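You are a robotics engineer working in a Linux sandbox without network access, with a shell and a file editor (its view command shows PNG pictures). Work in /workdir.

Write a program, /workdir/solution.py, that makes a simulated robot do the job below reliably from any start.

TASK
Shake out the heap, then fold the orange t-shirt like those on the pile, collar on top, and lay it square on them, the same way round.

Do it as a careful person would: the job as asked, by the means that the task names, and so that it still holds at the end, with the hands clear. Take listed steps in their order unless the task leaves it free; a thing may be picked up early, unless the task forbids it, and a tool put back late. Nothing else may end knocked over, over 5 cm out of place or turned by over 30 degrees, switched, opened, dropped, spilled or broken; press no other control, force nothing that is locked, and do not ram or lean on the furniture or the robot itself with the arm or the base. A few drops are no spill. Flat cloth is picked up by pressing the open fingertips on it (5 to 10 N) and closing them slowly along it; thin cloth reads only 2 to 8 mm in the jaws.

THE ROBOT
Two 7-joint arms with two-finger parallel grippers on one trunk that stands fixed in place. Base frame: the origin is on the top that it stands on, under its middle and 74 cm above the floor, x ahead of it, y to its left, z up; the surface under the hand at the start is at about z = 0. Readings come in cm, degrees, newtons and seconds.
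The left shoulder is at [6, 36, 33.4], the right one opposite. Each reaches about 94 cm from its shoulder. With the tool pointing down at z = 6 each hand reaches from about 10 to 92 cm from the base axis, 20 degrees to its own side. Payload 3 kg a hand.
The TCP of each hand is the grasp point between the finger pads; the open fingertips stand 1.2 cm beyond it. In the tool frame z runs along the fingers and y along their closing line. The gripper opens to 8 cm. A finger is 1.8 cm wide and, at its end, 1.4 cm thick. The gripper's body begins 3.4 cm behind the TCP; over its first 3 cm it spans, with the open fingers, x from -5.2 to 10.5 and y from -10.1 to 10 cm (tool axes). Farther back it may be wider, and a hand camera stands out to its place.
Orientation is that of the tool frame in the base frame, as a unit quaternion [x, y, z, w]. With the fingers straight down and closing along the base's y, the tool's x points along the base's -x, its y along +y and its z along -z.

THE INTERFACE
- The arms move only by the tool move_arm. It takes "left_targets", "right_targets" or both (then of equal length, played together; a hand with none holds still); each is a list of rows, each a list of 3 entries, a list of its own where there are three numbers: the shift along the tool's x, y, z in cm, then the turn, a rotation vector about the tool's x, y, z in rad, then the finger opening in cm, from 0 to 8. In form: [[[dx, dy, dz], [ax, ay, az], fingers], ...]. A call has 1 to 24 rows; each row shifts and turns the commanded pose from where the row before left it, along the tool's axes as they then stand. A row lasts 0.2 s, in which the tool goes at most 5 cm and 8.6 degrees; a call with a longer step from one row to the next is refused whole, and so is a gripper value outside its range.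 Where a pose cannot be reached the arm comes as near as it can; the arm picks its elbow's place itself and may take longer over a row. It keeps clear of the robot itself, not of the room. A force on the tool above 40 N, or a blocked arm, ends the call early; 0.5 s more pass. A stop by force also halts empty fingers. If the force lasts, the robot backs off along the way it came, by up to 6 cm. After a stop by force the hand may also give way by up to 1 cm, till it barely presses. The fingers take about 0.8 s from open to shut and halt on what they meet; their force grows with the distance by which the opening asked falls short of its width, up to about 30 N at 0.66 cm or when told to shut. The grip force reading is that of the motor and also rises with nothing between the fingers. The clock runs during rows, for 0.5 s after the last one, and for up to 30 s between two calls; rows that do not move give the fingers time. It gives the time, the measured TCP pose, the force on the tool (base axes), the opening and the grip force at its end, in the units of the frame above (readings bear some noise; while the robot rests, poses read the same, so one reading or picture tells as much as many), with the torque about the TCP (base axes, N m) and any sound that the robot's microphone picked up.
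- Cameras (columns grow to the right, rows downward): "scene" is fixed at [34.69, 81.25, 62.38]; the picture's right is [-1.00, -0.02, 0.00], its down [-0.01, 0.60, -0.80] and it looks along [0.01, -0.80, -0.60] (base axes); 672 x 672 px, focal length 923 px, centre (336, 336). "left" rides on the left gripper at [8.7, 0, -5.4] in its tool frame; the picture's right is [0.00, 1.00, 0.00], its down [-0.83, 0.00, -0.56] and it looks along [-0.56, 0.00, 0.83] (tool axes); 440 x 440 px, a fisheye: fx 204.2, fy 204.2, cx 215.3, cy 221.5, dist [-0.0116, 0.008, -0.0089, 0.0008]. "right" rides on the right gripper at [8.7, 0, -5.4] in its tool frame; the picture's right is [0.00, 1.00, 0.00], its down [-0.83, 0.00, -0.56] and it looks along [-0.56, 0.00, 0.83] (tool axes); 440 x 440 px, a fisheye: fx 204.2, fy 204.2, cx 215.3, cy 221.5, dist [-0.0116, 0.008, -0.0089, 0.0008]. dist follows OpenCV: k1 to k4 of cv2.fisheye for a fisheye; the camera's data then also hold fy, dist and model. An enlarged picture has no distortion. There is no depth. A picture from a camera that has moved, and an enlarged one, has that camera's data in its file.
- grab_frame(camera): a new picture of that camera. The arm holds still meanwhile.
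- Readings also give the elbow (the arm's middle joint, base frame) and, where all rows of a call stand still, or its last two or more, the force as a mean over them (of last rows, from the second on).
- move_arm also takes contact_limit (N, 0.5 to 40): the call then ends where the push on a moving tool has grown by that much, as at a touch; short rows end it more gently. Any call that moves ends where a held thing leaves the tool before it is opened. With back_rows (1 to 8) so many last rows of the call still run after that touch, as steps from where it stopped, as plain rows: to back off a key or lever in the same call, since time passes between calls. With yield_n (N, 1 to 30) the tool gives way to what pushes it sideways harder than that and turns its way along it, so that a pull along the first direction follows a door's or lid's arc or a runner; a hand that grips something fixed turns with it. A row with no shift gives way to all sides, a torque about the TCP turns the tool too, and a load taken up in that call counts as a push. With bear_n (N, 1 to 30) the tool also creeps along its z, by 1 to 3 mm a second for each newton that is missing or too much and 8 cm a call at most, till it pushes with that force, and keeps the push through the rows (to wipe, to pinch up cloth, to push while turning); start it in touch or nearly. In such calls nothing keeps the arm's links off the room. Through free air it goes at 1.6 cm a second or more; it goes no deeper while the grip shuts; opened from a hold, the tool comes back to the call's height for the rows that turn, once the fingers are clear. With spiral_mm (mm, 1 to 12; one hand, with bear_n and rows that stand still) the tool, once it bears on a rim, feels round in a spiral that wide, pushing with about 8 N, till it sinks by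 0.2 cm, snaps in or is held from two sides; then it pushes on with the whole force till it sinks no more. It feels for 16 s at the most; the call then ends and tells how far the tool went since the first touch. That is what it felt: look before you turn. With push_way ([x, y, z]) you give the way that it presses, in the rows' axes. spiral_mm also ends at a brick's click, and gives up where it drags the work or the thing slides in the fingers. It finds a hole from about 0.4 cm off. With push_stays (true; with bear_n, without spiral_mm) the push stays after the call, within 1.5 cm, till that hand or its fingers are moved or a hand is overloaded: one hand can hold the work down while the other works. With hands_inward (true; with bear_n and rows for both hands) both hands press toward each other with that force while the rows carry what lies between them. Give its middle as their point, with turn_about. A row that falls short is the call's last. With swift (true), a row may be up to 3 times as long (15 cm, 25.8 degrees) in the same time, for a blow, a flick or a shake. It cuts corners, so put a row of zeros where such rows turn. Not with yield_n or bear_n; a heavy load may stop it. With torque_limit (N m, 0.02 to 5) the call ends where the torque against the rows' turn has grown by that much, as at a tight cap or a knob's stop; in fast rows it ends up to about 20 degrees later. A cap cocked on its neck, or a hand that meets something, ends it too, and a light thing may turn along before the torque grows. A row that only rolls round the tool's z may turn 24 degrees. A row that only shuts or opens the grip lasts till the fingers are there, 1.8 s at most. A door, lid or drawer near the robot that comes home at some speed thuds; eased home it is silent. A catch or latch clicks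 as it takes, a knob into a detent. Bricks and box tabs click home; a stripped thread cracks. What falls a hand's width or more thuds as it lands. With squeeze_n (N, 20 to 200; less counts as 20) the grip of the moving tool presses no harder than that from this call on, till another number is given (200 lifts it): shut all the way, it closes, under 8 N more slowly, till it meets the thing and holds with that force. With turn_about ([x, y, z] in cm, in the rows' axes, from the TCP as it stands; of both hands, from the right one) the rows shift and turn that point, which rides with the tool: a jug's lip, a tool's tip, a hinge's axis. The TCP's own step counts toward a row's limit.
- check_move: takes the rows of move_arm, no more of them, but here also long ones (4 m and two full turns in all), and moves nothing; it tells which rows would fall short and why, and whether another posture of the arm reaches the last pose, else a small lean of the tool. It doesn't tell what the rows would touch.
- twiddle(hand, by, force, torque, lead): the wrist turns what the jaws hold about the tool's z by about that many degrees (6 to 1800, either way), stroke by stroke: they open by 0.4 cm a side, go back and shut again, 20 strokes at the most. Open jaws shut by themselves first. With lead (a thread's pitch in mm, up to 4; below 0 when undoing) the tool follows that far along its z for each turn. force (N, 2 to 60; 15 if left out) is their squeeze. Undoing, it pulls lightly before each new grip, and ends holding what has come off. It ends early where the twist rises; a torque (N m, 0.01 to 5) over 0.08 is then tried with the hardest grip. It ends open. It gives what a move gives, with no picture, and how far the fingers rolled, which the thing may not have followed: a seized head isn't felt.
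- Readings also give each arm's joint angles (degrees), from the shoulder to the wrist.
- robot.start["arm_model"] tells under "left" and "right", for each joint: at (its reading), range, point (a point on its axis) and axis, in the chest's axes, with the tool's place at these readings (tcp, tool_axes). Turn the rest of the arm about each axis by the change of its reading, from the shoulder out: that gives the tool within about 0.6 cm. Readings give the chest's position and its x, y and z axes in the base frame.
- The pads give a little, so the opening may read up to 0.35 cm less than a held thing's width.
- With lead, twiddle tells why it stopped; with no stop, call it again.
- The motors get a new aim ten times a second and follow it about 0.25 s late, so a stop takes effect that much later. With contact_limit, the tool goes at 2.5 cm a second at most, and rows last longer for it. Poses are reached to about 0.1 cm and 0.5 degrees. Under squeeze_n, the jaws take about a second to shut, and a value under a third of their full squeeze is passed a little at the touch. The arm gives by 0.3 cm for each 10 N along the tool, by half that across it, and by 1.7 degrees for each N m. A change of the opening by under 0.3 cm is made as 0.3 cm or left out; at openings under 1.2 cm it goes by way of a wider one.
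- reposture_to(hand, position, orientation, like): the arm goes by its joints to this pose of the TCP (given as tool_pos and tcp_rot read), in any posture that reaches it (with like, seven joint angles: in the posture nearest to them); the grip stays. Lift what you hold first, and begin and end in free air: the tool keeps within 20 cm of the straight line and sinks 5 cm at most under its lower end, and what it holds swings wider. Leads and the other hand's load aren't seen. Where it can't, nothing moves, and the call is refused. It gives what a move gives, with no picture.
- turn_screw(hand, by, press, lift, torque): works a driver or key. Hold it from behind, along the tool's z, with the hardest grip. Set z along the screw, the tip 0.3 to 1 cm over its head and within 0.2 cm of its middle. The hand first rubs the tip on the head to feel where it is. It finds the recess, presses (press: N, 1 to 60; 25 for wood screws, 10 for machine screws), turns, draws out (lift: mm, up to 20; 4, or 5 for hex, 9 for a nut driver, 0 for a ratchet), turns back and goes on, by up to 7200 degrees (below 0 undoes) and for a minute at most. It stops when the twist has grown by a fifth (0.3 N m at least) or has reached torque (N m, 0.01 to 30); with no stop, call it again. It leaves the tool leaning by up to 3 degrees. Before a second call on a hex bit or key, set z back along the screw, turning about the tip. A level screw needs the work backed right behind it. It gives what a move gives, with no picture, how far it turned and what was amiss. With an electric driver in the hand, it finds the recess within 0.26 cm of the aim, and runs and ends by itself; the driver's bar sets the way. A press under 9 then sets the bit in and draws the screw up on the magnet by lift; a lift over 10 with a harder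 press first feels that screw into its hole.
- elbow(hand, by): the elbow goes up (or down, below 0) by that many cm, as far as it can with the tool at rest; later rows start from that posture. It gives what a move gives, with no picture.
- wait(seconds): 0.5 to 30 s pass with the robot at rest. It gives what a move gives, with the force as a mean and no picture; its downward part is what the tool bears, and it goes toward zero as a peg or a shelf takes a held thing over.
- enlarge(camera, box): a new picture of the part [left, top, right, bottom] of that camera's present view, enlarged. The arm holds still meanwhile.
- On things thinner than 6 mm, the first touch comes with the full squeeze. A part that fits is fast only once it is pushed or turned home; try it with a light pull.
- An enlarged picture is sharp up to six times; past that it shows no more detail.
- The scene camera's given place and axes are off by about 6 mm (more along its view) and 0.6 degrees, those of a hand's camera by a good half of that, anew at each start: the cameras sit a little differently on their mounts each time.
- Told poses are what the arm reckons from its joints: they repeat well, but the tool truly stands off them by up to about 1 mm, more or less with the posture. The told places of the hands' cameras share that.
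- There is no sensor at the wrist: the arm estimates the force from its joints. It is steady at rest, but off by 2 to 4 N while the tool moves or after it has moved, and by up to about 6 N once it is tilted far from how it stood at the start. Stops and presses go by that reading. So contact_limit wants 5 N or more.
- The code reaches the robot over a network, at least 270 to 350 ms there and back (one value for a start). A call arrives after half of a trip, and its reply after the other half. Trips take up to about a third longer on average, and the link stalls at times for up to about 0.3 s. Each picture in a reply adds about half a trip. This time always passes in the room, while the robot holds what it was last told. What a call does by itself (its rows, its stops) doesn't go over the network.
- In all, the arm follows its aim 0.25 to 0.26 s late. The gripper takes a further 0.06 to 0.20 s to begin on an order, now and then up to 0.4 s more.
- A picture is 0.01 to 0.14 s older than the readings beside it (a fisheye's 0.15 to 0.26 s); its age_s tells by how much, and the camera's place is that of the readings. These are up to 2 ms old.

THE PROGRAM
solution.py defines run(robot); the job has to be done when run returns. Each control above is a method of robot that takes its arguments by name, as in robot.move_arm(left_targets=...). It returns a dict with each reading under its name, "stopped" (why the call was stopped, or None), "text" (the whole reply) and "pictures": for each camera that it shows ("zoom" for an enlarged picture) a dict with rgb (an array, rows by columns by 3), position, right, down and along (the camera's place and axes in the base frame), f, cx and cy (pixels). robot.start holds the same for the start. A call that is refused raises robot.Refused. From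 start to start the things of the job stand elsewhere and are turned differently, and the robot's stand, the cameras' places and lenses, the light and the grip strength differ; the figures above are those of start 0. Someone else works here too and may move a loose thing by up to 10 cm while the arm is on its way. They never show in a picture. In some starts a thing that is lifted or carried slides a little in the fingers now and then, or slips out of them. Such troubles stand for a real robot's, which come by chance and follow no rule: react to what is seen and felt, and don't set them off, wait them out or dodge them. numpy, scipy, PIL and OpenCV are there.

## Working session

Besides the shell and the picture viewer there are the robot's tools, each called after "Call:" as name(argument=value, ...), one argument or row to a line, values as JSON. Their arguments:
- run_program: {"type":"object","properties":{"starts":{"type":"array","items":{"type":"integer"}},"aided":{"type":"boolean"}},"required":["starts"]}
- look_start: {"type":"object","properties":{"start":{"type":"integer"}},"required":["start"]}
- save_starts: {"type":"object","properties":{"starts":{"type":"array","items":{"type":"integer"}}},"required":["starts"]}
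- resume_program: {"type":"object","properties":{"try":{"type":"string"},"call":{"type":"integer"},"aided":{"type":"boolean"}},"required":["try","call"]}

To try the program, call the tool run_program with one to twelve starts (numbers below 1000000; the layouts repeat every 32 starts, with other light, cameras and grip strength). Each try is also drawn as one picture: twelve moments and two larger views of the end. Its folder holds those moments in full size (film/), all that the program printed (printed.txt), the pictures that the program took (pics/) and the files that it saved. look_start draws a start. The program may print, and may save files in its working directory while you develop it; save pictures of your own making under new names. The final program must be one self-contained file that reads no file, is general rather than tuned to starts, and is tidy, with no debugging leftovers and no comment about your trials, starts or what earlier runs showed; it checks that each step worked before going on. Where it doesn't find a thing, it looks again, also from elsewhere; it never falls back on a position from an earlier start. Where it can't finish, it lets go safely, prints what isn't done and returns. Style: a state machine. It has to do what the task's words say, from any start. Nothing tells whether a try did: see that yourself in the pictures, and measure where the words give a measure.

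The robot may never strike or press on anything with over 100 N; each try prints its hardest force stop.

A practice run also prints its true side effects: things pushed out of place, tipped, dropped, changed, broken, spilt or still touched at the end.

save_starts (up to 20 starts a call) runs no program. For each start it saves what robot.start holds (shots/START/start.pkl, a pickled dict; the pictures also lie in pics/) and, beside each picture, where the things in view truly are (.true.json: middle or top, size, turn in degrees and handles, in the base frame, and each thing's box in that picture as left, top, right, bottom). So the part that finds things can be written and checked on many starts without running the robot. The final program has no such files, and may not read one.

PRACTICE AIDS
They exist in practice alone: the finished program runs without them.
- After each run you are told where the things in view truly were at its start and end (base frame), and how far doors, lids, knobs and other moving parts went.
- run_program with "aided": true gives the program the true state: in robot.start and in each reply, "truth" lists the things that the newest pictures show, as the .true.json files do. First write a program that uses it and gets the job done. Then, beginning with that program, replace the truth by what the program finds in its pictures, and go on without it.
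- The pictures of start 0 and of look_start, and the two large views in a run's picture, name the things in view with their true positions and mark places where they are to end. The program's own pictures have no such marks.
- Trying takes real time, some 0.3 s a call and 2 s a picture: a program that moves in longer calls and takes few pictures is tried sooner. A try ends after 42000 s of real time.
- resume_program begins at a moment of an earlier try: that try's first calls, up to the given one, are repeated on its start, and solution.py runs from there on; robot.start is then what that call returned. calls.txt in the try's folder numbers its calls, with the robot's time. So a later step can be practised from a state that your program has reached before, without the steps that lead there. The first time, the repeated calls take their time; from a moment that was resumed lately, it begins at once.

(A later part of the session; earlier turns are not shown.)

```bash
cd /workdir && cat src/a_base.py && cat src/c_motion.py
```

```text
"""Shake out the orange t-shirt, fold it, and lay it on the pile of folded shirts.

Lengths are in cm, angles in degrees, places in the robot's base frame.
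"""
from contextlib import suppress
from dataclasses import dataclass, field, replace
from functools import reduce
from itertools import permutations, product, takewhile

import cv2
import numpy as np
from scipy import ndimage
from scipy.spatial.distance import cdist
from scipy.spatial.transform import Rotation

HANDS = ("left", "right")
SIDE = {"left": 1, "right": -1}
OTHER = {"left": "right", "right": "left"}

# The shirt lying flat: distances from its middle line, and down from the collar's points.
SHIRT_LENGTH = 43.0
SHIRT_HALF_WIDTH = 15.6
SHIRT_AREA = 1400.0
SLEEVE_SPAN = 48.0
CUFF_DOWN, CUFF_ASIDE = 13.5, 22.2
ARMPIT_DOWN = 21.0
SUN_DOWN = 13.3         # the yellow sun of the print on its front

PILE_HEIGHT = 4.2
POT_HEIGHT = 10.0
RAILING_HEIGHT = 33.0


class Trouble(Exception):
    """A step did not work out; the shirt has to be looked at again."""


def vec(*values):
    return np.array(values, float)


def unit(v):
    return np.asarray(v, float) / (np.linalg.norm(v, axis=-1, keepdims=True) + 1e-9)


def square_to(way, v):
    """The part of v that is at right angles to this unit vector."""
    return v - way * np.sum(v * way, -1, keepdims=True)


def heading(angle):
    return vec(np.cos(np.radians(angle)), np.sin(np.radians(angle)))


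def bearing(v):
    return np.degrees(np.arctan2(v[1], v[0]))


def left_of(v):
    return vec(-v[1], v[0])


def leftward(v):
    """This direction or its opposite, whichever points to the robot's left."""
    return v if v[1] >= 0 else -v


def wrapped(angle, period=360.0):
    return (angle + period / 2) % period - period / 2


def at(xy, z):
    return vec(xy[0], xy[1], z)


# ---------------------------------------------------------------- moving

UPPER_ARM, FOREARM = 32.7, 39.3
FOREARM_KINK = 12.0     # between the forearm's own axis and the line from elbow to wrist
WRIST_BEHIND_TCP = 20.7
WRIST_OFFSET = 8.8
# The gripper, its camera and the wrist as balls in the tool frame: x, y, z, radius. The first four lie on its axis.
HAND_BALLS = np.array(
    [(0, 0, 0, -2), (0, 0, -6.9, 3.3), (0, 0, -14, 5.2), (0, 0, -WRIST_BEHIND_TCP, 5.5), (0, 0, -25, 5)]
    + [(0, y, -6.9, 3.3) for y in (-7, -3.5, 3.5, 7)]
    + [(0, y, z, 1.2) for y in (-9.1, 9.1) for z in (-4.7, -9.2)]
    + [(8.5, 0, -5.6, 2.2), (9.7, 0, -4.8, 1.3), (5, 0, -8, 1.8), (5, 0, -13.5, 4.4)]
    + [(-3.1, 0, -5.6, 2.2), (-4.7, 0, -3.9, 0.5)], float)
# The forearm as balls: share of the way from its end to the elbow, offset toward the other arm, radius.
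FOREARM_BALLS = np.array([(1, 0, 7), (0.65, 0, 6), (0.33, 5, 5), (0, 8, 5.2), (0, 0, 6)])
BALL_RADII = np.r_[HAND_BALLS[:, 3], FOREARM_BALLS[:, 2]]
# How far apart the balls of the two arms have to stay. The robot itself keeps each forearm's end off the other hand.
BALLS_APART = BALL_RADII[:, None] + BALL_RADII + 1.0
BALLS_APART[-1, :4] = BALLS_APART[:4, -1] = 17.0
# The ways the wrist may lean away from upright, in degrees toward x and toward y.
LEANS = np.array([(a, b) for a in range(-55, 56, 5) for b in range(-55, 56, 5) if np.hypot(a, b) <= 56], float)
LEAN_CHANGE_COSTS = (cdist(LEANS, LEANS) / 9) ** 2
IMPOSSIBLE = 1000.0


def tilt(lean):
    return Rotation.from_rotvec(np.asarray(lean) @ [[0, 1, 0], [-1, 0, 0]], degrees=True).as_matrix()


def upright(yaw):
    """Tool axes for fingers pointing down; at yaw 0 they close along y, the camera toward the robot."""
    c, s = heading(yaw)
    return np.array([[-c, -s, 0], [-s, c, 0], [0, 0, -1]])


def attitude(yaw, lean):
    return tilt(lean) @ upright(yaw)


TILTS = tilt(LEANS)


def lean_allowance(axes, gap):
    """The shift that lets leaning jaws start as high as upright ones, and press their way down to the same place."""
    drop = float(np.abs(axes[2]) @ [0.9, gap / 2 + 1.4, 1.2]) - 1.2
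    up = -axes[:, 2]
    return at(up[:2] * (1.2 + (0.55 + drop) / up[2]), drop)


@dataclass
class Aim:
    """Where a hand is to be. It leans as asked if there is room.

    With exact, it is about to pinch: its fingertips are to meet the cloth where those of upright jaws would.
    drift then shifts it while it closes, so that one finger moves less than the other.
    """
    place: np.ndarray
    yaw: float
    gap: float
    lean: tuple = (0.0, 0.0)
    exact: bool = False
    drift: np.ndarray = None

    def to(self, place, **changes):
        return replace(self, place=np.asarray(place, float), **{"exact": False, **changes})

    def part_way(self, goal, share):
        return replace(goal, place=self.place + share * (goal.place - self.place),
                       yaw=self.yaw + share * (goal.yaw - self.yaw),
                       gap=self.gap + share * (goal.gap - self.gap),
                       exact=goal.exact and (self.exact or share == 1))


@dataclass
class Room:
    """What the hands have to keep clear of. Until they are seen, the bounds lie close."""
    shoulders: dict
    wall: float = 48.0
    left: float = 52.0
    right: float = -58.0
    pile: Box = None
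    pots: list = field(default_factory=list)

    def clearance(self, points):
        x, y, z = np.moveaxis(points, -1, 0)
        gaps = [self.wall - x, y - self.right, np.maximum(self.left - y, z - RAILING_HEIGHT),
                np.hypot(x, y) - 5.5]
        gaps += [np.maximum(np.hypot(x - s[0], y - s[1]), z - s[2]) - 10.0 for s in self.shoulders.values()]
        gaps += [np.maximum(np.hypot(x - p[0], y - p[1]) - 6.5, z - POT_HEIGHT) for p in self.pots]
        if self.pile:
            beyond = np.abs(self.pile.local(points)) - vec(self.pile.length, self.pile.width) / 2
            gaps.append(np.maximum(np.maximum(beyond[..., 0], beyond[..., 1]) - 1.0, z - PILE_HEIGHT))
        return reduce(np.minimum, gaps)

    def arm(self, hand, place, axes):
        """For one or many attitudes of a hand, with the elbow up: the centres of the arm's balls,
        how far the arm is stretched, and how far the wrist is bent down."""
        shoulder, fingers = self.shoulders[hand], axes[..., 2]
        wrist = place - WRIST_BEHIND_TCP * fingers
        offset = homeward = unit(square_to(fingers, shoulder - wrist))
        for _ in range(2):
            end = wrist + WRIST_OFFSET * offset
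            stretch = np.linalg.norm(end - shoulder, axis=-1, keepdims=True)
            out = (end - shoulder) / stretch
            up = unit(square_to(out, vec(0, 0, 1)))
            dip = np.arccos(np.clip((FOREARM ** 2 + stretch ** 2 - UPPER_ARM ** 2) / (2 * FOREARM * stretch), -1, 1))
            to_elbow, along = (np.sin(a) * up - np.cos(a) * out for a in (dip, dip + np.radians(FOREARM_KINK)))
            slant = square_to(fingers, along)
            bend = np.sum(slant * homeward, -1, keepdims=True)
            offset = unit(slant + (np.abs(bend) - bend + 0.1) * homeward)
        ways = np.stack([FOREARM * to_elbow, SIDE[hand] * np.cross(offset, fingers)], -2)
        balls = np.concatenate([place + HAND_BALLS[:, :3] @ np.swapaxes(axes, -1, -2),
                                (wrist + WRIST_OFFSET * offset)[..., None, :] + FOREARM_BALLS[:, :2] @ ways], -2)
        return balls, stretch[..., 0], np.degrees(np.arctan2(bend[..., 0], -np.sum(along * fingers, -1)))

    def strain(self, hand, step, other_axes=None):
        """For each lean of a hand, how bad it is at this step: too close to things, or near the arm's limits.

        While the other hand's axes are not settled, this one only goes half the way to make room for it.
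        """
        aim, other, settled = step[hand], step[OTHER[hand]], other_axes is not None
        axes = TILTS @ upright(aim.yaw)
        balls, stretch, bend = self.arm(hand, aim.place, axes)
        other_balls = self.arm(OTHER[hand], other.place, other_axes if settled else attitude(other.yaw, other.lean))[0]
        apart = cdist(balls.reshape(-1, 3), other_balls).reshape(len(LEANS), *BALLS_APART.shape)
        apart = (apart - BALLS_APART).min((1, 2))
        # A pinching hand sinks a little more, but the table's height is known well.
        height = (balls[..., 2] - BALL_RADII).min(1)
        room = np.minimum((self.clearance(balls) - BALL_RADII).min(1), 4 * (height - 1.2) if aim.exact else height - 0.4)
        room = np.minimum(room, apart) if settled else room
        wrist = aim.place - WRIST_BEHIND_TCP * axes[..., 2]
        out = (wrist - self.shoulders[hand])[:, :2]
        # The last joint's angle is read off the forearm's end as the tool sees it; the yaw tells the whole turns.
        rough = aim.yaw - bearing(out.T)
        twist = SIDE[hand] * (rough + wrapped(bearing(np.einsum("nij,ni->jn", axes, balls[:, -1] - wrist)) - rough))
        slope = np.degrees(np.abs(np.arcsin(axes[:, 2, 1]) - np.arcsin(attitude(aim.yaw, aim.lean)[2, 1])))

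        def over(value, limit, scale):
            return (np.maximum(value - limit, 0) / scale) ** 2

        astray = np.linalg.norm(LEANS - aim.lean, axis=1)
        cost = ((astray / 20) ** 2 + aim.exact * (over(slope, 0, 3.0) + over(astray, 6, 6.0)) + over(-room, -1.6, 0.4)
                + over(-stretch, -28, 2.0) + over(stretch, 66.5, 0.8)
                + over(-np.linalg.norm(out, axis=1), -24, 2.5) + over(-bend, -28, 10.0)
                + over(np.abs(twist + 45), 130, 8.0) + over(-apart, -1.6, 6.0))
        return cost + IMPOSSIBLE * ((room < 0.3) | (stretch < 22.5) | (stretch > 70.3) | (np.abs(twist + 45) > 158))

    def effort(self, steps):
        """How hard these steps would be, the hands leaning as suits them best."""
        totals = []
        for step in steps:
            axes, costs = {}, {}
            for hand in ("left", "right", "left"):
                cost = self.strain(hand, step, axes.get(OTHER[hand]))
                costs[hand], axes[hand] = cost.min(), attitude(step[hand].yaw, LEANS[cost.argmin()])
            totals.append(sum(costs.values()))
            if totals[-1] >= IMPOSSIBLE:
                break
        return max(totals) + 0.3 * np.mean(totals)


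def smoothest_leans(costs, first_lean):
    """The run of leans with the least cost and change, and the worst cost on the way."""
    total = costs[0] + (np.linalg.norm(LEANS - first_lean, axis=1) / 9) ** 2
    came_from = []
    for cost in costs[1:]:
        options = LEAN_CHANGE_COSTS + total
        came_from.append(options.argmin(1))
        total = options[np.arange(len(LEANS)), came_from[-1]] + cost
    chosen = [total.argmin()]
    for back in reversed(came_from):
        chosen.insert(0, back[chosen[0]])
    return LEANS[chosen], max(cost[k] for cost, k in zip(costs, chosen))


class Arms:
    """Moves both hands along steps given in the base frame, and takes their pictures."""

    def __init__(self, robot):
        self.robot = robot
        self.readings = start = robot.start
        chest, chest_axes = np.array(start["chest position"]), np.array(start["chest axes"])
        self.room = Room({h: chest + np.array(start["arm_model"][h]["point"][1]) @ chest_axes for h in HANDS})
        self.aims = {h: Aim(self.place(h), 0.0, 8.0) for h in HANDS}
        self.adopt_readings()
        self.mounts = {h: self.in_tool_frame(h, start["pictures"][h]) for h in HANDS}

    def place(self, hand):
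        return np.array(self.readings[f"{hand}_tool_pos"])

    def axes(self, hand):
        return Rotation.from_quat(self.readings[f"{hand}_tcp_rot"]).as_matrix()

    def gap(self, hand):
        return self.readings[f"{hand}_finger_gap"]

    def lean(self, hand):
        up = -self.axes(hand)[:, 2]
        return unit(up[:2]) * np.degrees(np.arccos(np.clip(up[2], -1, 1)))

    def adopt_readings(self):
        """Takes the measured poses as the present aims."""
        for hand, aim in self.aims.items():
            turn = attitude(aim.yaw, self.lean(hand)).T @ self.axes(hand)
            self.aims[hand] = aim.to(self.place(hand), yaw=aim.yaw - bearing(turn[:, 0]))

    def in_tool_frame(self, hand, picture):
        mount = {key: value for key, value in picture.items() if key != "rgb"}
        mount["position"] = self.axes(hand).T @ (picture["position"] - self.place(hand))
        mount.update({key: self.axes(hand).T @ picture[key] for key in ("right", "down", "along")})
        return mount

    def camera(self, hand):
        camera = dict(self.mounts[hand])
        camera.update({key: self.axes(hand) @ camera[key] for key in ("position", "right", "down", "along")})
        camera["position"] = camera["position"] + self.place(hand)
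        return camera

    def picture(self, hand, places=None):
        """The hand camera's whole picture, or an enlargement that holds these places."""
        if places is not None:
            u, v = project(self.camera(hand), places)
            half = max(np.ptp(u), np.ptp(v)) / 2 + 4
            column, row = (u.min() + u.max()) / 2, (v.min() + v.max()) / 2
            box = np.round([column - half, row - half, column + half, row + half]).astype(int)
            if box.min() >= 0 and box.max() <= 440 and half < 150:
                return self.robot.enlarge(camera=hand, box=box.tolist())["pictures"]["zoom"]
        return self.robot.grab_frame(camera=hand)["pictures"][hand]

    def track(self, steps, speed):
        """Cuts the steps into rows. A step may give a number of rows under "rows"."""
        last, rows = dict(self.aims), []
        for step in steps:
            goal = {hand: step.get(hand, last[hand]) for hand in HANDS}
            need = max(max(np.linalg.norm(goal[h].place - last[h].place) / speed,
                           abs(goal[h].yaw - last[h].yaw) / max(2 * speed, 12)) for h in HANDS)
            count = max(step.get("rows", 1), int(np.ceil(need - 1e-6)))
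            rows += [{h: last[h].part_way(goal[h], (k + 1) / count) for h in HANDS} for k in range(count)]
            last = goal
        return rows

    def leans_for(self, hand, rows, other_axes):
        """One hand's tool axes for each row, and the worst cost on the way."""
        costs = [self.room.strain(hand, row, other_axes and other_axes[k]) for k, row in enumerate(rows)]
        # A hand that starts in a tight spot must still be able to leave it.
        for row, cost in zip(rows, costs):
            if cost.min() < IMPOSSIBLE or np.linalg.norm(row[hand].place - self.place(hand)) > 6:
                break
            cost -= IMPOSSIBLE
        leans, worst = smoothest_leans(costs, self.lean(hand))
        return [attitude(row[hand].yaw, lean) for row, lean in zip(rows, leans)], worst

    def plan(self, rows, hands):
        """Tool axes for each row of the moving hands, so that they keep clear of the room and each other."""
        for order in permutations(hands):
            axes, worst = {h: [self.axes(h)] * len(rows) for h in HANDS if h not in hands}, {}
            for hand in order + order[:-1]:
                axes[hand], worst[hand] = self.leans_for(hand, rows, axes.get(OTHER[hand]))
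            if max(worst.values()) < IMPOSSIBLE:
                return axes
        raise Trouble(f"the {max(worst, key=worst.get)} hand has no room for its next move")

    def move(self, steps, speed=4.6, keep_lean=False, **options):
        """Goes through the steps, each a dict of hand to Aim; speed is in cm a row."""
        hands = [hand for hand in HANDS if any(hand in step for step in steps)]
        rows = self.track(steps, speed)
        axes = {h: [self.axes(h)] * len(rows) for h in hands} if keep_lean else self.plan(rows, hands)
        poses = {h: [(self.place(h), self.axes(h), None)] for h in hands}
        longest_turn = np.radians(25.0 if "swift" in options else 8.4)
        for k, row in enumerate(rows):
            row.update({h: row[h].to(row[h].place + lean_allowance(axes[h][k], row[h].gap))
                        for h in hands if row[h].exact})
            turns = {h: Rotation.from_matrix(poses[h][-1][1].T @ axes[h][k]).as_rotvec() for h in hands}
            parts = max(1, int(np.ceil(max(np.linalg.norm(turn) for turn in turns.values()) / longest_turn)))
            for hand in hands:
                place, start_axes, _ = poses[hand][-1]
                poses[hand] += [(place + share * (row[hand].place - place),
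                                 start_axes @ Rotation.from_rotvec(share * turns[hand]).as_matrix(), row[hand].gap)
                                for share in np.arange(1, parts + 1) / parts]
        self.aims.update({hand: rows[-1][hand] for hand in hands})
        self.send(poses, options)
        short = max(np.linalg.norm(self.place(h) - self.aims[h].place) for h in hands)
        if "bear_n" in options or short > 1.5:
            self.adopt_readings()
        if short > 2.5 and "bear_n" not in options:
            raise Trouble("a hand did not get to its place")

    def send(self, poses, options):
        count = len(next(iter(poses.values()))) - 1
        for part in np.array_split(np.arange(count), -(-count // 24)):
            targets = {f"{hand}_targets": [
                [(run[k][1].T @ (run[k + 1][0] - run[k][0])).tolist(),
                 Rotation.from_matrix(run[k][1].T @ run[k + 1][1]).as_rotvec().tolist(), float(run[k + 1][2])]
                for k in part] for hand, run in poses.items()}
            try:
                self.readings = self.robot.move_arm(**targets, **options)
                reason = self.readings["stopped"]
            except self.robot.Refused as refusal:
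                reason = str(refusal)
            if reason:
                self.adopt_readings()
                raise Trouble(reason)

    def upper_arm_roll(self, hand):
        return abs(self.readings[f"{hand}_joint angles"][2])

    def raise_elbows(self):
        """Brings an arm that has wandered into a twisted posture back, its elbow up."""
        for hand in HANDS:
            shoulder = self.room.shoulders[hand]
            axis = unit(self.room.arm(hand, self.place(hand), self.axes(hand))[0][-1] - shoulder)
            spoke = square_to(axis, np.array(self.readings[f"{hand}_elbow"]) - shoulder)
            sunk = np.linalg.norm(spoke) * np.sqrt(1 - axis[2] ** 2) - spoke[2]
            inward = SIDE[hand] * spoke[:2] @ left_of(axis) < 0
            joints, roll = np.array(self.readings[f"{hand}_joint angles"]), self.upper_arm_roll(hand)
            elbow_swing = UPPER_ARM * abs(heading(joints[1])[1]) * (1 - heading(roll / 2)[0])
            with suppress(self.robot.Refused):
                if roll > 25 and elbow_swing < 4 and self.place(hand)[2] > 30:
                    joints[[0, 1, 2, 4]] = -SIDE[hand] * bearing(axis), joints[1] * np.sign(90 - roll), 0, 0
                    self.readings = self.robot.reposture_to(hand=hand, position=self.place(hand).tolist(),
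                                                            orientation=self.readings[f"{hand}_tcp_rot"],
                                                            like=joints.tolist())
                elif sunk > (0.3 if inward else 1.3):
                    self.readings = self.robot.elbow(hand=hand, by=float(max(sunk, 1.0)))

    def pinch(self, grips, force=7.0):
        """Comes down open on the cloth, presses, and closes along it. Gives the thickness in each pair of jaws."""
        self.move([{**{h: grip.to(grip.place + [0, 0, height], exact=height < 2) for h, grip in grips.items()},
                    "rows": rows} for height, rows in ((4.5, 1), (1.4, 1), (0, 2))])
        # What an arm reads while it still hovers counts toward the press without being one, and so does a lean.
        ups = {hand: -self.axes(hand)[:, 2] for hand in grips}
        force = max(float((force + np.clip(up @ self.readings[f"{hand}_contact_force"] - 1, 0, 2.5)) / up[2])
                    for hand, up in ups.items())
        self.move([{**{h: self.aims[h].to(self.place(h)) for h in grips}, "rows": 7}], keep_lean=True, bear_n=force)
        pressed = {h: self.aims[h] for h in grips}
        closing = [{h: replace(aim, gap=0.0) for h, aim in pressed.items()}]
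        if all(grip.drift is not None for grip in grips.values()):
            closing = [{**{h: aim.to(aim.place + at(share * grips[h].drift, rise), gap=aim.gap * (1 - share))
                           for h, aim in pressed.items()}, "rows": rows}
                       for share, rise, rows in ((0.7, 0, 4), (1, 0.5, 2))]
        try:
            self.move([{**pressed, "rows": 2}, *closing], keep_lean=True, bear_n=force)
        except Trouble:
            if max(self.gap(hand) for hand in grips) > 1.3:
                raise
        return {hand: self.gap(hand) for hand in grips}
```

```bash
cd /workdir && sed -n 1,330p src/d_task.py
```

```text
# ---------------------------------------------------------------- the job

PRESS_HEIGHT = 2.3
EDGE_BITE = 1.0         # how far inside an edge the open jaws are centred
EDGE_DRIFT = 1.6        # their shift while closing, which keeps the finger on the cloth still
END_BITE = 4.8          # how much of a thick pack's end is gathered between the jaws
FOLD_SHIFT = 1.6        # how far that grip moves a fold toward its upper half
HEM_MARGIN = 1.7        # how far above the hem the shirt's sides are taken to spread it
HEM_ROOM = 9.0          # what jaws that close along the shirt need between its hem and the wall
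SPLAY = 25.0            # how far the wrists of two hands side by side lean apart
HEM_COMB, HEM_Z, FLICK = 4.5, 4.0, 0
PILE_RIM = 0.7          # the lower shirts stand out of the top one by this much
TIME_FOR_FRESH_STARTS = 650.0
TIME_LIMIT = 1000.0


def closing_along(way):
    """The yaw at which the fingers close along this direction."""
    return bearing(way) - 90


def turns_of(yaws):
    """Every way round that the hands can be turned with their fingers closing along the same lines."""
    choices = [[wrapped(yaw, 180) + half_turn for half_turn in (-180, 0, 180)] for yaw in yaws.values()]
    return [dict(zip(yaws, choice)) for choice in product(*choices)]


def pair(x, y, z, span, yaws):
    """A step with the closed hands side by side, span apart."""
    return {h: Aim(vec(x, y + SIDE[h] * span / 2, z), yaws[h], 0.0) for h in HANDS}


def arc(starts, ends, count, rise=0.75):
    """Steps that swing held cloth over a fold line, from the start aims to the end aims."""
    steps = []
    for angle in np.pi * np.arange(1, count + 1) / count:
        step = {}
        for hand, end in ends.items():
            chord = end.place - starts[hand].place
            place = starts[hand].place + chord * (1 - np.cos(angle)) / 2
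            step[hand] = end.to(place + [0, 0, rise * np.linalg.norm(chord) / 2 * np.sin(angle)])
        steps.append(step)
    return steps


class Job:
    """The state machine: each state is a method that returns the next state's name.

    Every state that handles the shirt is followed by one that looks at the outcome and chooses the next.
    """
    LOOKING_STATES = ("survey", "inspect", "inspect_sides", "inspect_packet", "check")

    def __init__(self, robot):
        self.arms = Arms(robot)
        self.room = self.arms.room
        self.table_colours = {hand: PlanView(robot.start["pictures"][hand], 0, (22, 48, -10, 50)).table_colour
                              for hand in HANDS}
        self.start_picture = robot.start["pictures"]["right"]
        self.shirt_near = vec(38, 28)
        self.shirt = self.ends = self.hem = self.spread = self.packet = self.handle = self.side = None
        self.strip_length = 0.0
        self.history = []       # the steps carried out since the shirt was last hung up by one corner
        self.trail = []         # the way that the hands have come with the cloth
        self.last_look = "survey"
        self.troubles = 0
        self.left_to_do = "the shirt is not shaken out, folded or laid on the pile"

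    # ------------------------------------------------------------ looking

    def view(self, hand, picture, height, box=None):
        box = box or (2, self.room.wall - 0.5, self.room.right + 0.5, self.room.left - 0.5)
        return PlanView(picture, height, box, self.table_colours[hand])

    def lookout(self, over):
        return Aim(vec(np.clip(over[0] + 4, 34, self.room.wall - 13), over[1], 38), 0.0, 8.0, (10.0, 0.0))

    def out_of_the_way(self, hand, ys):
        """Where a hand waits while the other one works at these distances to the left."""
        y = SIDE[hand] * max(np.max(SIDE[hand] * np.asarray(ys)) + 29, 20)
        return self.lookout((32, np.clip(y, self.room.right + 14, self.room.left - 4)))

    def go_look(self, hand, over):
        """Takes one camera over a place, and the other hand out of its way."""
        y = np.clip(over[1], self.room.right + 16, self.room.left - 14)
        goal = {hand: self.lookout((over[0], y)), OTHER[hand]: self.out_of_the_way(OTHER[hand], y)}
        if any(np.linalg.norm(goal[h].place - self.arms.place(h)) > 3 or abs(self.arms.aims[h].yaw) > 5
               for h in HANDS):
            self.travel(goal)

    def travel(self, goal):
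        """Moves empty hands through the air; when their ways cross, one after the other."""
        self.arms.raise_elbows()
        here = self.arms.aims
        clear = {h: here[h].to(at(here[h].place, max(here[h].place[2], 13))) for h in HANDS}
        over = {h: aim.to(at(aim.place, max(aim.place[2], 13))) for h, aim in goal.items()}
        routes = [[clear, over]]
        routes += [[clear, {first: over[first]}, over] for first in HANDS]
        routes += [[clear, {first: over[first].to(over[first].place + [0, 14 * SIDE[first], 8])},
                    {OTHER[first]: over[OTHER[first]]}, over] for first in HANDS]
        least = self.room.effort([clear, over])
        efforts = []
        for route in routes:
            efforts.append(self.room.effort(self.arms.track(route, 8.0)[1:]))
            if efforts[-1] < least + 6:
                break
        self.arms.move(routes[int(np.argmin(efforts))])
        self.arms.raise_elbows()

    def orange_things(self, hand, picture, height):
        view = self.view(hand, picture, height)
        shapes = view.blobs(view.orange() | view.yellow(), 60)
        return [shape for shape in shapes
                if shape.area > 220 or all(np.linalg.norm(shape.centre - pot) > 9 for pot in self.room.pots)]

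    def find_shirt(self, height=0.6):
        """The shirt's outline, seen from straight above."""
        places = [self.shirt_near, vec(36, 30), vec(36, 0), vec(36, -32), vec(56, 10)]
        centred = False
        while places:
            over = places.pop(0)
            hand = "left" if over[1] > -12 else "right"
            self.go_look(hand, over)
            shapes = self.orange_things(hand, self.arms.picture(hand), height)
            if not shapes:
                continue
            self.shirt_near = shapes[0].centre
            if not centred and np.linalg.norm(self.lookout(self.shirt_near).place - self.arms.place(hand)) > 7:
                places.insert(0, self.shirt_near)
                centred = True
                continue
            rim = shapes[0].outline[::8]
            rim = rim + 2.5 * (rim - self.shirt_near) / np.linalg.norm(rim - self.shirt_near, axis=1)[:, None]
            picture = self.arms.picture(hand, np.c_[rim, np.full(len(rim), height)])
            self.shirt = (self.orange_things(hand, picture, height) or shapes)[0]
            return self.shirt
        raise Trouble("the orange shirt is nowhere to be seen")

    def find_pile(self):
        """Measures the pile and notes the pots beside it."""
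        known = [self.room.pile.centre] if self.room.pile else []
        for over in known + [vec(34, -32), vec(50, -40), vec(30, -15), vec(36, 20)]:
            hand = "right" if over[1] < 10 else "left"
            self.go_look(hand, over)
            picture = self.arms.picture(hand)
            pile = find_pile(self.view(hand, picture, PILE_HEIGHT - 0.2))
            if pile:
                self.room.pile = pile
                tops = self.view(hand, picture, POT_HEIGHT - 2)
                self.room.pots = [shape.centre for shape in tops.blobs(tops.orange(), 50)
                                  if shape.area < 220 and shape.centre[1] < pile.centre[1]]
                return pile
        raise Trouble("the pile is nowhere to be seen")

    def pile_edge(self, near=0.0, far=200.0):
        """How far to the left the pile reaches between these distances from the robot."""
        pile = self.room.pile
        side = np.array([pile.place(a * pile.length, b * pile.width)
                         for a in np.linspace(-0.52, 0.52, 15) for b in np.linspace(-0.5, 0.56, 9)])
        return max(side[(side[:, 0] > near) & (side[:, 0] < far), 1], default=-60.0)

    def off_the_pile(self, place, way):
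        """The first place along this way where open fingers have room beside the pile, unless it lies on it."""
        pile = self.room.pile
        places = [place + step * way for step in range(5)]
        return next((p for p in places if pile.covers(p) or pile.excess(p) > 4), places[-1])

    def fold_line(self, down):
        """How far from the middle the sides are folded. The lower half is a little narrower, to stay hidden."""
        return (self.room.pile.width + PILE_RIM) / 2 - np.interp(down, [CUFF_DOWN, SHIRT_LENGTH], [-0.15, 0.7])

    def room_at_the_hem(self):
        return self.room.wall - self.spread.place(self.spread.length, 0)[0]

    def lowest_grip(self, margin):
        """How far down the shirt its sides are taken: above a turned-back hem, and this far from the wall."""
        length = self.spread.length
        return min(length - max(2.5, (SHIRT_LENGTH - length) / 2), self.room.wall - margin - self.spread.top[0])

    def edge(self, side, ideal, first, last):
        """Of the points between first and last that lie about farthest out on a side, the one nearest to ideal.

        All are distances down from the collar; the point comes as its distances down and out.
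        """
        outline = self.shirt.outline
        down, aside = self.spread.local(outline)
        aside = np.where((down > first) & (down < last), SIDE[side] * aside, -100)
        by_the_pile = np.array([self.room.pile.excess(point) < 3.5 for point in outline])
        index = np.argmin(np.abs(down - ideal) - 0.5 * aside + 100 * (aside < aside.max() - 3) + 20 * by_the_pile)
        return down[index], aside[index]

    def overhangs(self, side):
        """Where to take the hem's part and the sleeve's part of a side, if they lie well beyond the fold line."""
        lowest = self.lowest_grip(5.0)
        points = [self.edge(side, lowest, ARMPIT_DOWN + 3, lowest + 0.3), self.edge(side, CUFF_DOWN, 0, ARMPIT_DOWN)]
        return [(down, aside) for down, aside in points if aside > self.fold_line(down) + 2.0]

    def end_grips(self, middle, way, span, height, lean):
        """Grips, still without a yaw, for the end of a thick pack that faces this way.

        One finger of each hand stands on the pack and stays there; the other one comes from beyond its end.
        """
        across = leftward(left_of(way))
        ahead, aside = ((self.shirt.outline - middle) @ np.stack([way, across], 1)).T
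        ends = {h: ahead[np.argmax(ahead - 20 * np.maximum(np.abs(aside - SIDE[h] * span / 2) - 0.9, 0))] for h in HANDS}
        anchor = min(ends.values()) - END_BITE
        gaps = {h: min(ends[h] + 1.1 - anchor, 8.0) for h in HANDS}
        return {h: Aim(at(middle + (anchor + gaps[h] / 2) * way + SIDE[h] * span / 2 * across, height), 0.0, gaps[h],
                       tuple(SPLAY * SIDE[h] * across + lean * way), True, (0.4 - gaps[h] / 2) * way) for h in HANDS}

    # ------------------------------------------------------------ handling

    def with_idle_hand(self, plan):
        """A plan (a list of steps) completed by a waiting place for the hand that it doesn't use."""
        idle = {OTHER[h]: self.out_of_the_way(OTHER[h], [step[h].place[1] for step in plan])
                for h in plan[0] if OTHER[h] not in plan[0]}
        return [{**step, **idle} for step in plan]

    def easiest(self, plans, drawbacks=None):
        """The plan that strains the arms least; after trouble, the runners-up get their turn."""
        efforts = np.array([self.room.effort(self.with_idle_hand(plan)) for plan in plans])
        if not plans or efforts.min() >= IMPOSSIBLE:
            raise Trouble("the hands have no room to take the shirt there")
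        efforts += [sum(abs(aim.yaw) for aim in plan[0].values()) / 200 for plan in plans]
        efforts += drawbacks or 0
        good = [index for index in np.argsort(efforts) if efforts[index] < efforts.min() + 10 + 20 * self.troubles]
        return plans[good[self.troubles % len(good)]]

    def take(self, plan, least=0.0, force=7.0):
        """Pinches the cloth at a plan's first step, and makes sure that every hand has some.

        At the first go, it has to be at least that thick.
        """
        for hand in plan[0]:
            if self.arms.upper_arm_roll(hand) > 70:
                # There the upper arm stands upright, and can roll back without a swing of the elbow.
                self.go_look(hand, (32, -7 * SIDE[hand]))
        self.travel(self.with_idle_hand(plan)[0])
        if min(self.arms.pinch(plan[0], force).values()) < max(0.08, least * (not self.troubles)):
            raise Trouble("a pinch caught too little cloth")
        self.trail = [{h: self.arms.aims[h].to(self.arms.place(h) + [0, 0, 1]) for h in plan[0]}]

    def carry(self, steps, slack=1.5, **options):
        """Moves with the cloth held, to within slack of the last step, and makes sure that it is still held."""
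        hands = list(self.trail[0])
        self.trail += [{h: step[h] for h in hands} for step in steps]
        try:
            self.arms.move(steps, **options)
        except Trouble:
            if any(np.linalg.norm(self.arms.place(h) - steps[-1][h].place) > slack for h in hands):
                raise
        if any(self.arms.gap(hand) < 0.05 for hand in hands):
            raise Trouble("the cloth slipped out of the fingers")

    def let_go(self, hands, opening=3.0, stroke=(0, 0)):
        """Opens the hands, strokes the cloth that they held flat, draws the fingers out, and lifts them."""
        arms, self.trail = self.arms, []
        with suppress(Trouble):
            arms.move([{**{h: arms.aims[h].to(arms.place(h) - back * arms.axes(h)[:, 2] + share * at(stroke, 0),
                                              gap=opening) for h in hands}, "rows": rows}
                       for back, share, rows in ((0.2, 0, 3), (0.7, 0.2, 1), (0.7, 1, 2), (3, 1, 1))], keep_lean=True)
        if any(arms.gap(hand) < opening / 2 for hand in hands):
            arms.move([{h: arms.aims[h].to(arms.place(h), gap=opening) for h in hands}], keep_lean=True)
        with suppress(Trouble):
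            arms.move([{h: arms.aims[h].to(arms.place(h) + [0, 0, 6], lean=tuple(arms.lean(h))) for h in hands}])

    def shake(self):
        held = {hand: self.arms.aims[hand] for hand in self.trail[0]}
        jerks = [{h: aim.to(aim.place - [0, 0, dip]) for h, aim in held.items()} for dip in (9, 9, 0, 0) * 2]
        self.arms.move(jerks, speed=12.0, keep_lean=True, swift=True)

    def start_afresh(self, handle):
        """Has the shirt hung up again by the corner near this place."""
        self.handle = handle
        self.left_to_do = "the shirt is not folded or laid on the pile"
        return "hang"

    # ------------------------------------------------------------ states: shaking out

    def survey(self):
        """Finds the walls, the table's edge and the pile."""
        self.arms.move([{h: aim.to(at(aim.place, 38)) for h, aim in self.arms.aims.items()}], keep_lean=True)
        x, y, _ = self.start_picture["position"]
        self.room.wall = table_end(self.view("right", self.start_picture, 0, (x - 5, 110, y - 15, y + 15)),
                                   0, 1) or self.room.wall
        self.go_look("right", (32, -30))
        left, right = (self.arms.picture(hand) for hand in HANDS)
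        self.room.wall = table_end(self.view("right", right, 0, (25, 110, -22, 8)), 0, 1) or self.room.wall
        self.room.left = table_end(self.view("left", left, 0, (16, 45, 20, 100)), 1, 1) or self.room.left
        self.room.right = -100.0
        beyond_pile = self.find_pile().corners()[:, 1].min() - 3
        self.room.right = table_end(self.view("right", right, 0, (14, 45, -100, beyond_pile)), 1, -1) or -60.0
        shapes = self.orange_things("left", left, 3.0)
        if shapes:
            self.shirt_near = shapes[0].centre
        return "inspect"

    def inspect(self):
        """Looks how the shirt lies, and chooses what brings it nearer to lying open."""
        shirt = self.find_shirt()
        if not self.history:
            return "hang"
        just_hung = self.history[-1] == "hang"
        self.hem = find_hem(shirt)
        if self.hem and not just_hung:
            return "spread_out"
        self.ends = far_ends(shirt) if just_hung else next_ends(shirt)
        # It is drawn out to its full length only if it hung by a cuff or by a corner of the hem.
        long_enough = np.linalg.norm(self.ends[0] - self.ends[1]) > (40 if just_hung else 28)
        if long_enough and self.history.count("shake_open") < 4:
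            return "shake_open"
        return self.start_afresh(far_ends(shirt)[0])

    def hang(self):
        """Lifts the shirt by one corner, shakes it, and draws it out along the table."""
        x, end = min(38.0, self.room.wall - 19), max(-18.0, self.pile_edge(20, 48) + 7)
        corners = flaps(self.shirt)
        if self.handle is not None:
            corners.sort(key=lambda flap: np.linalg.norm(flap[0] - self.handle))
        plans, drawbacks = [], []
        for rank, (corner, along, inward) in enumerate(corners[:3]):
            grip = corner + 2.3 * along + 1.3 * inward
            height = PRESS_HEIGHT + 1.0 * bool(self.history) + PILE_HEIGHT * self.room.pile.covers(grip)
            above = np.maximum(grip + 8 * unit(self.shirt.centre - corner), [32, -100])
            turn = wrapped(90 - bearing(self.shirt.centre - corner))
            for hand, share in product(HANDS, (1, 0)):
                for yaws in turns_of({hand: closing_along(along)}):
                    first, last = yaws[hand], yaws[hand] + share * turn
                    plans.append([{hand: Aim(at(grip, height), first, 3.0, tuple(-15 * inward), exact=True)},
                                  {hand: Aim(at(grip, 22), first, 0.0)}, {hand: Aim(at(above, 55), last, 0.0)},
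```

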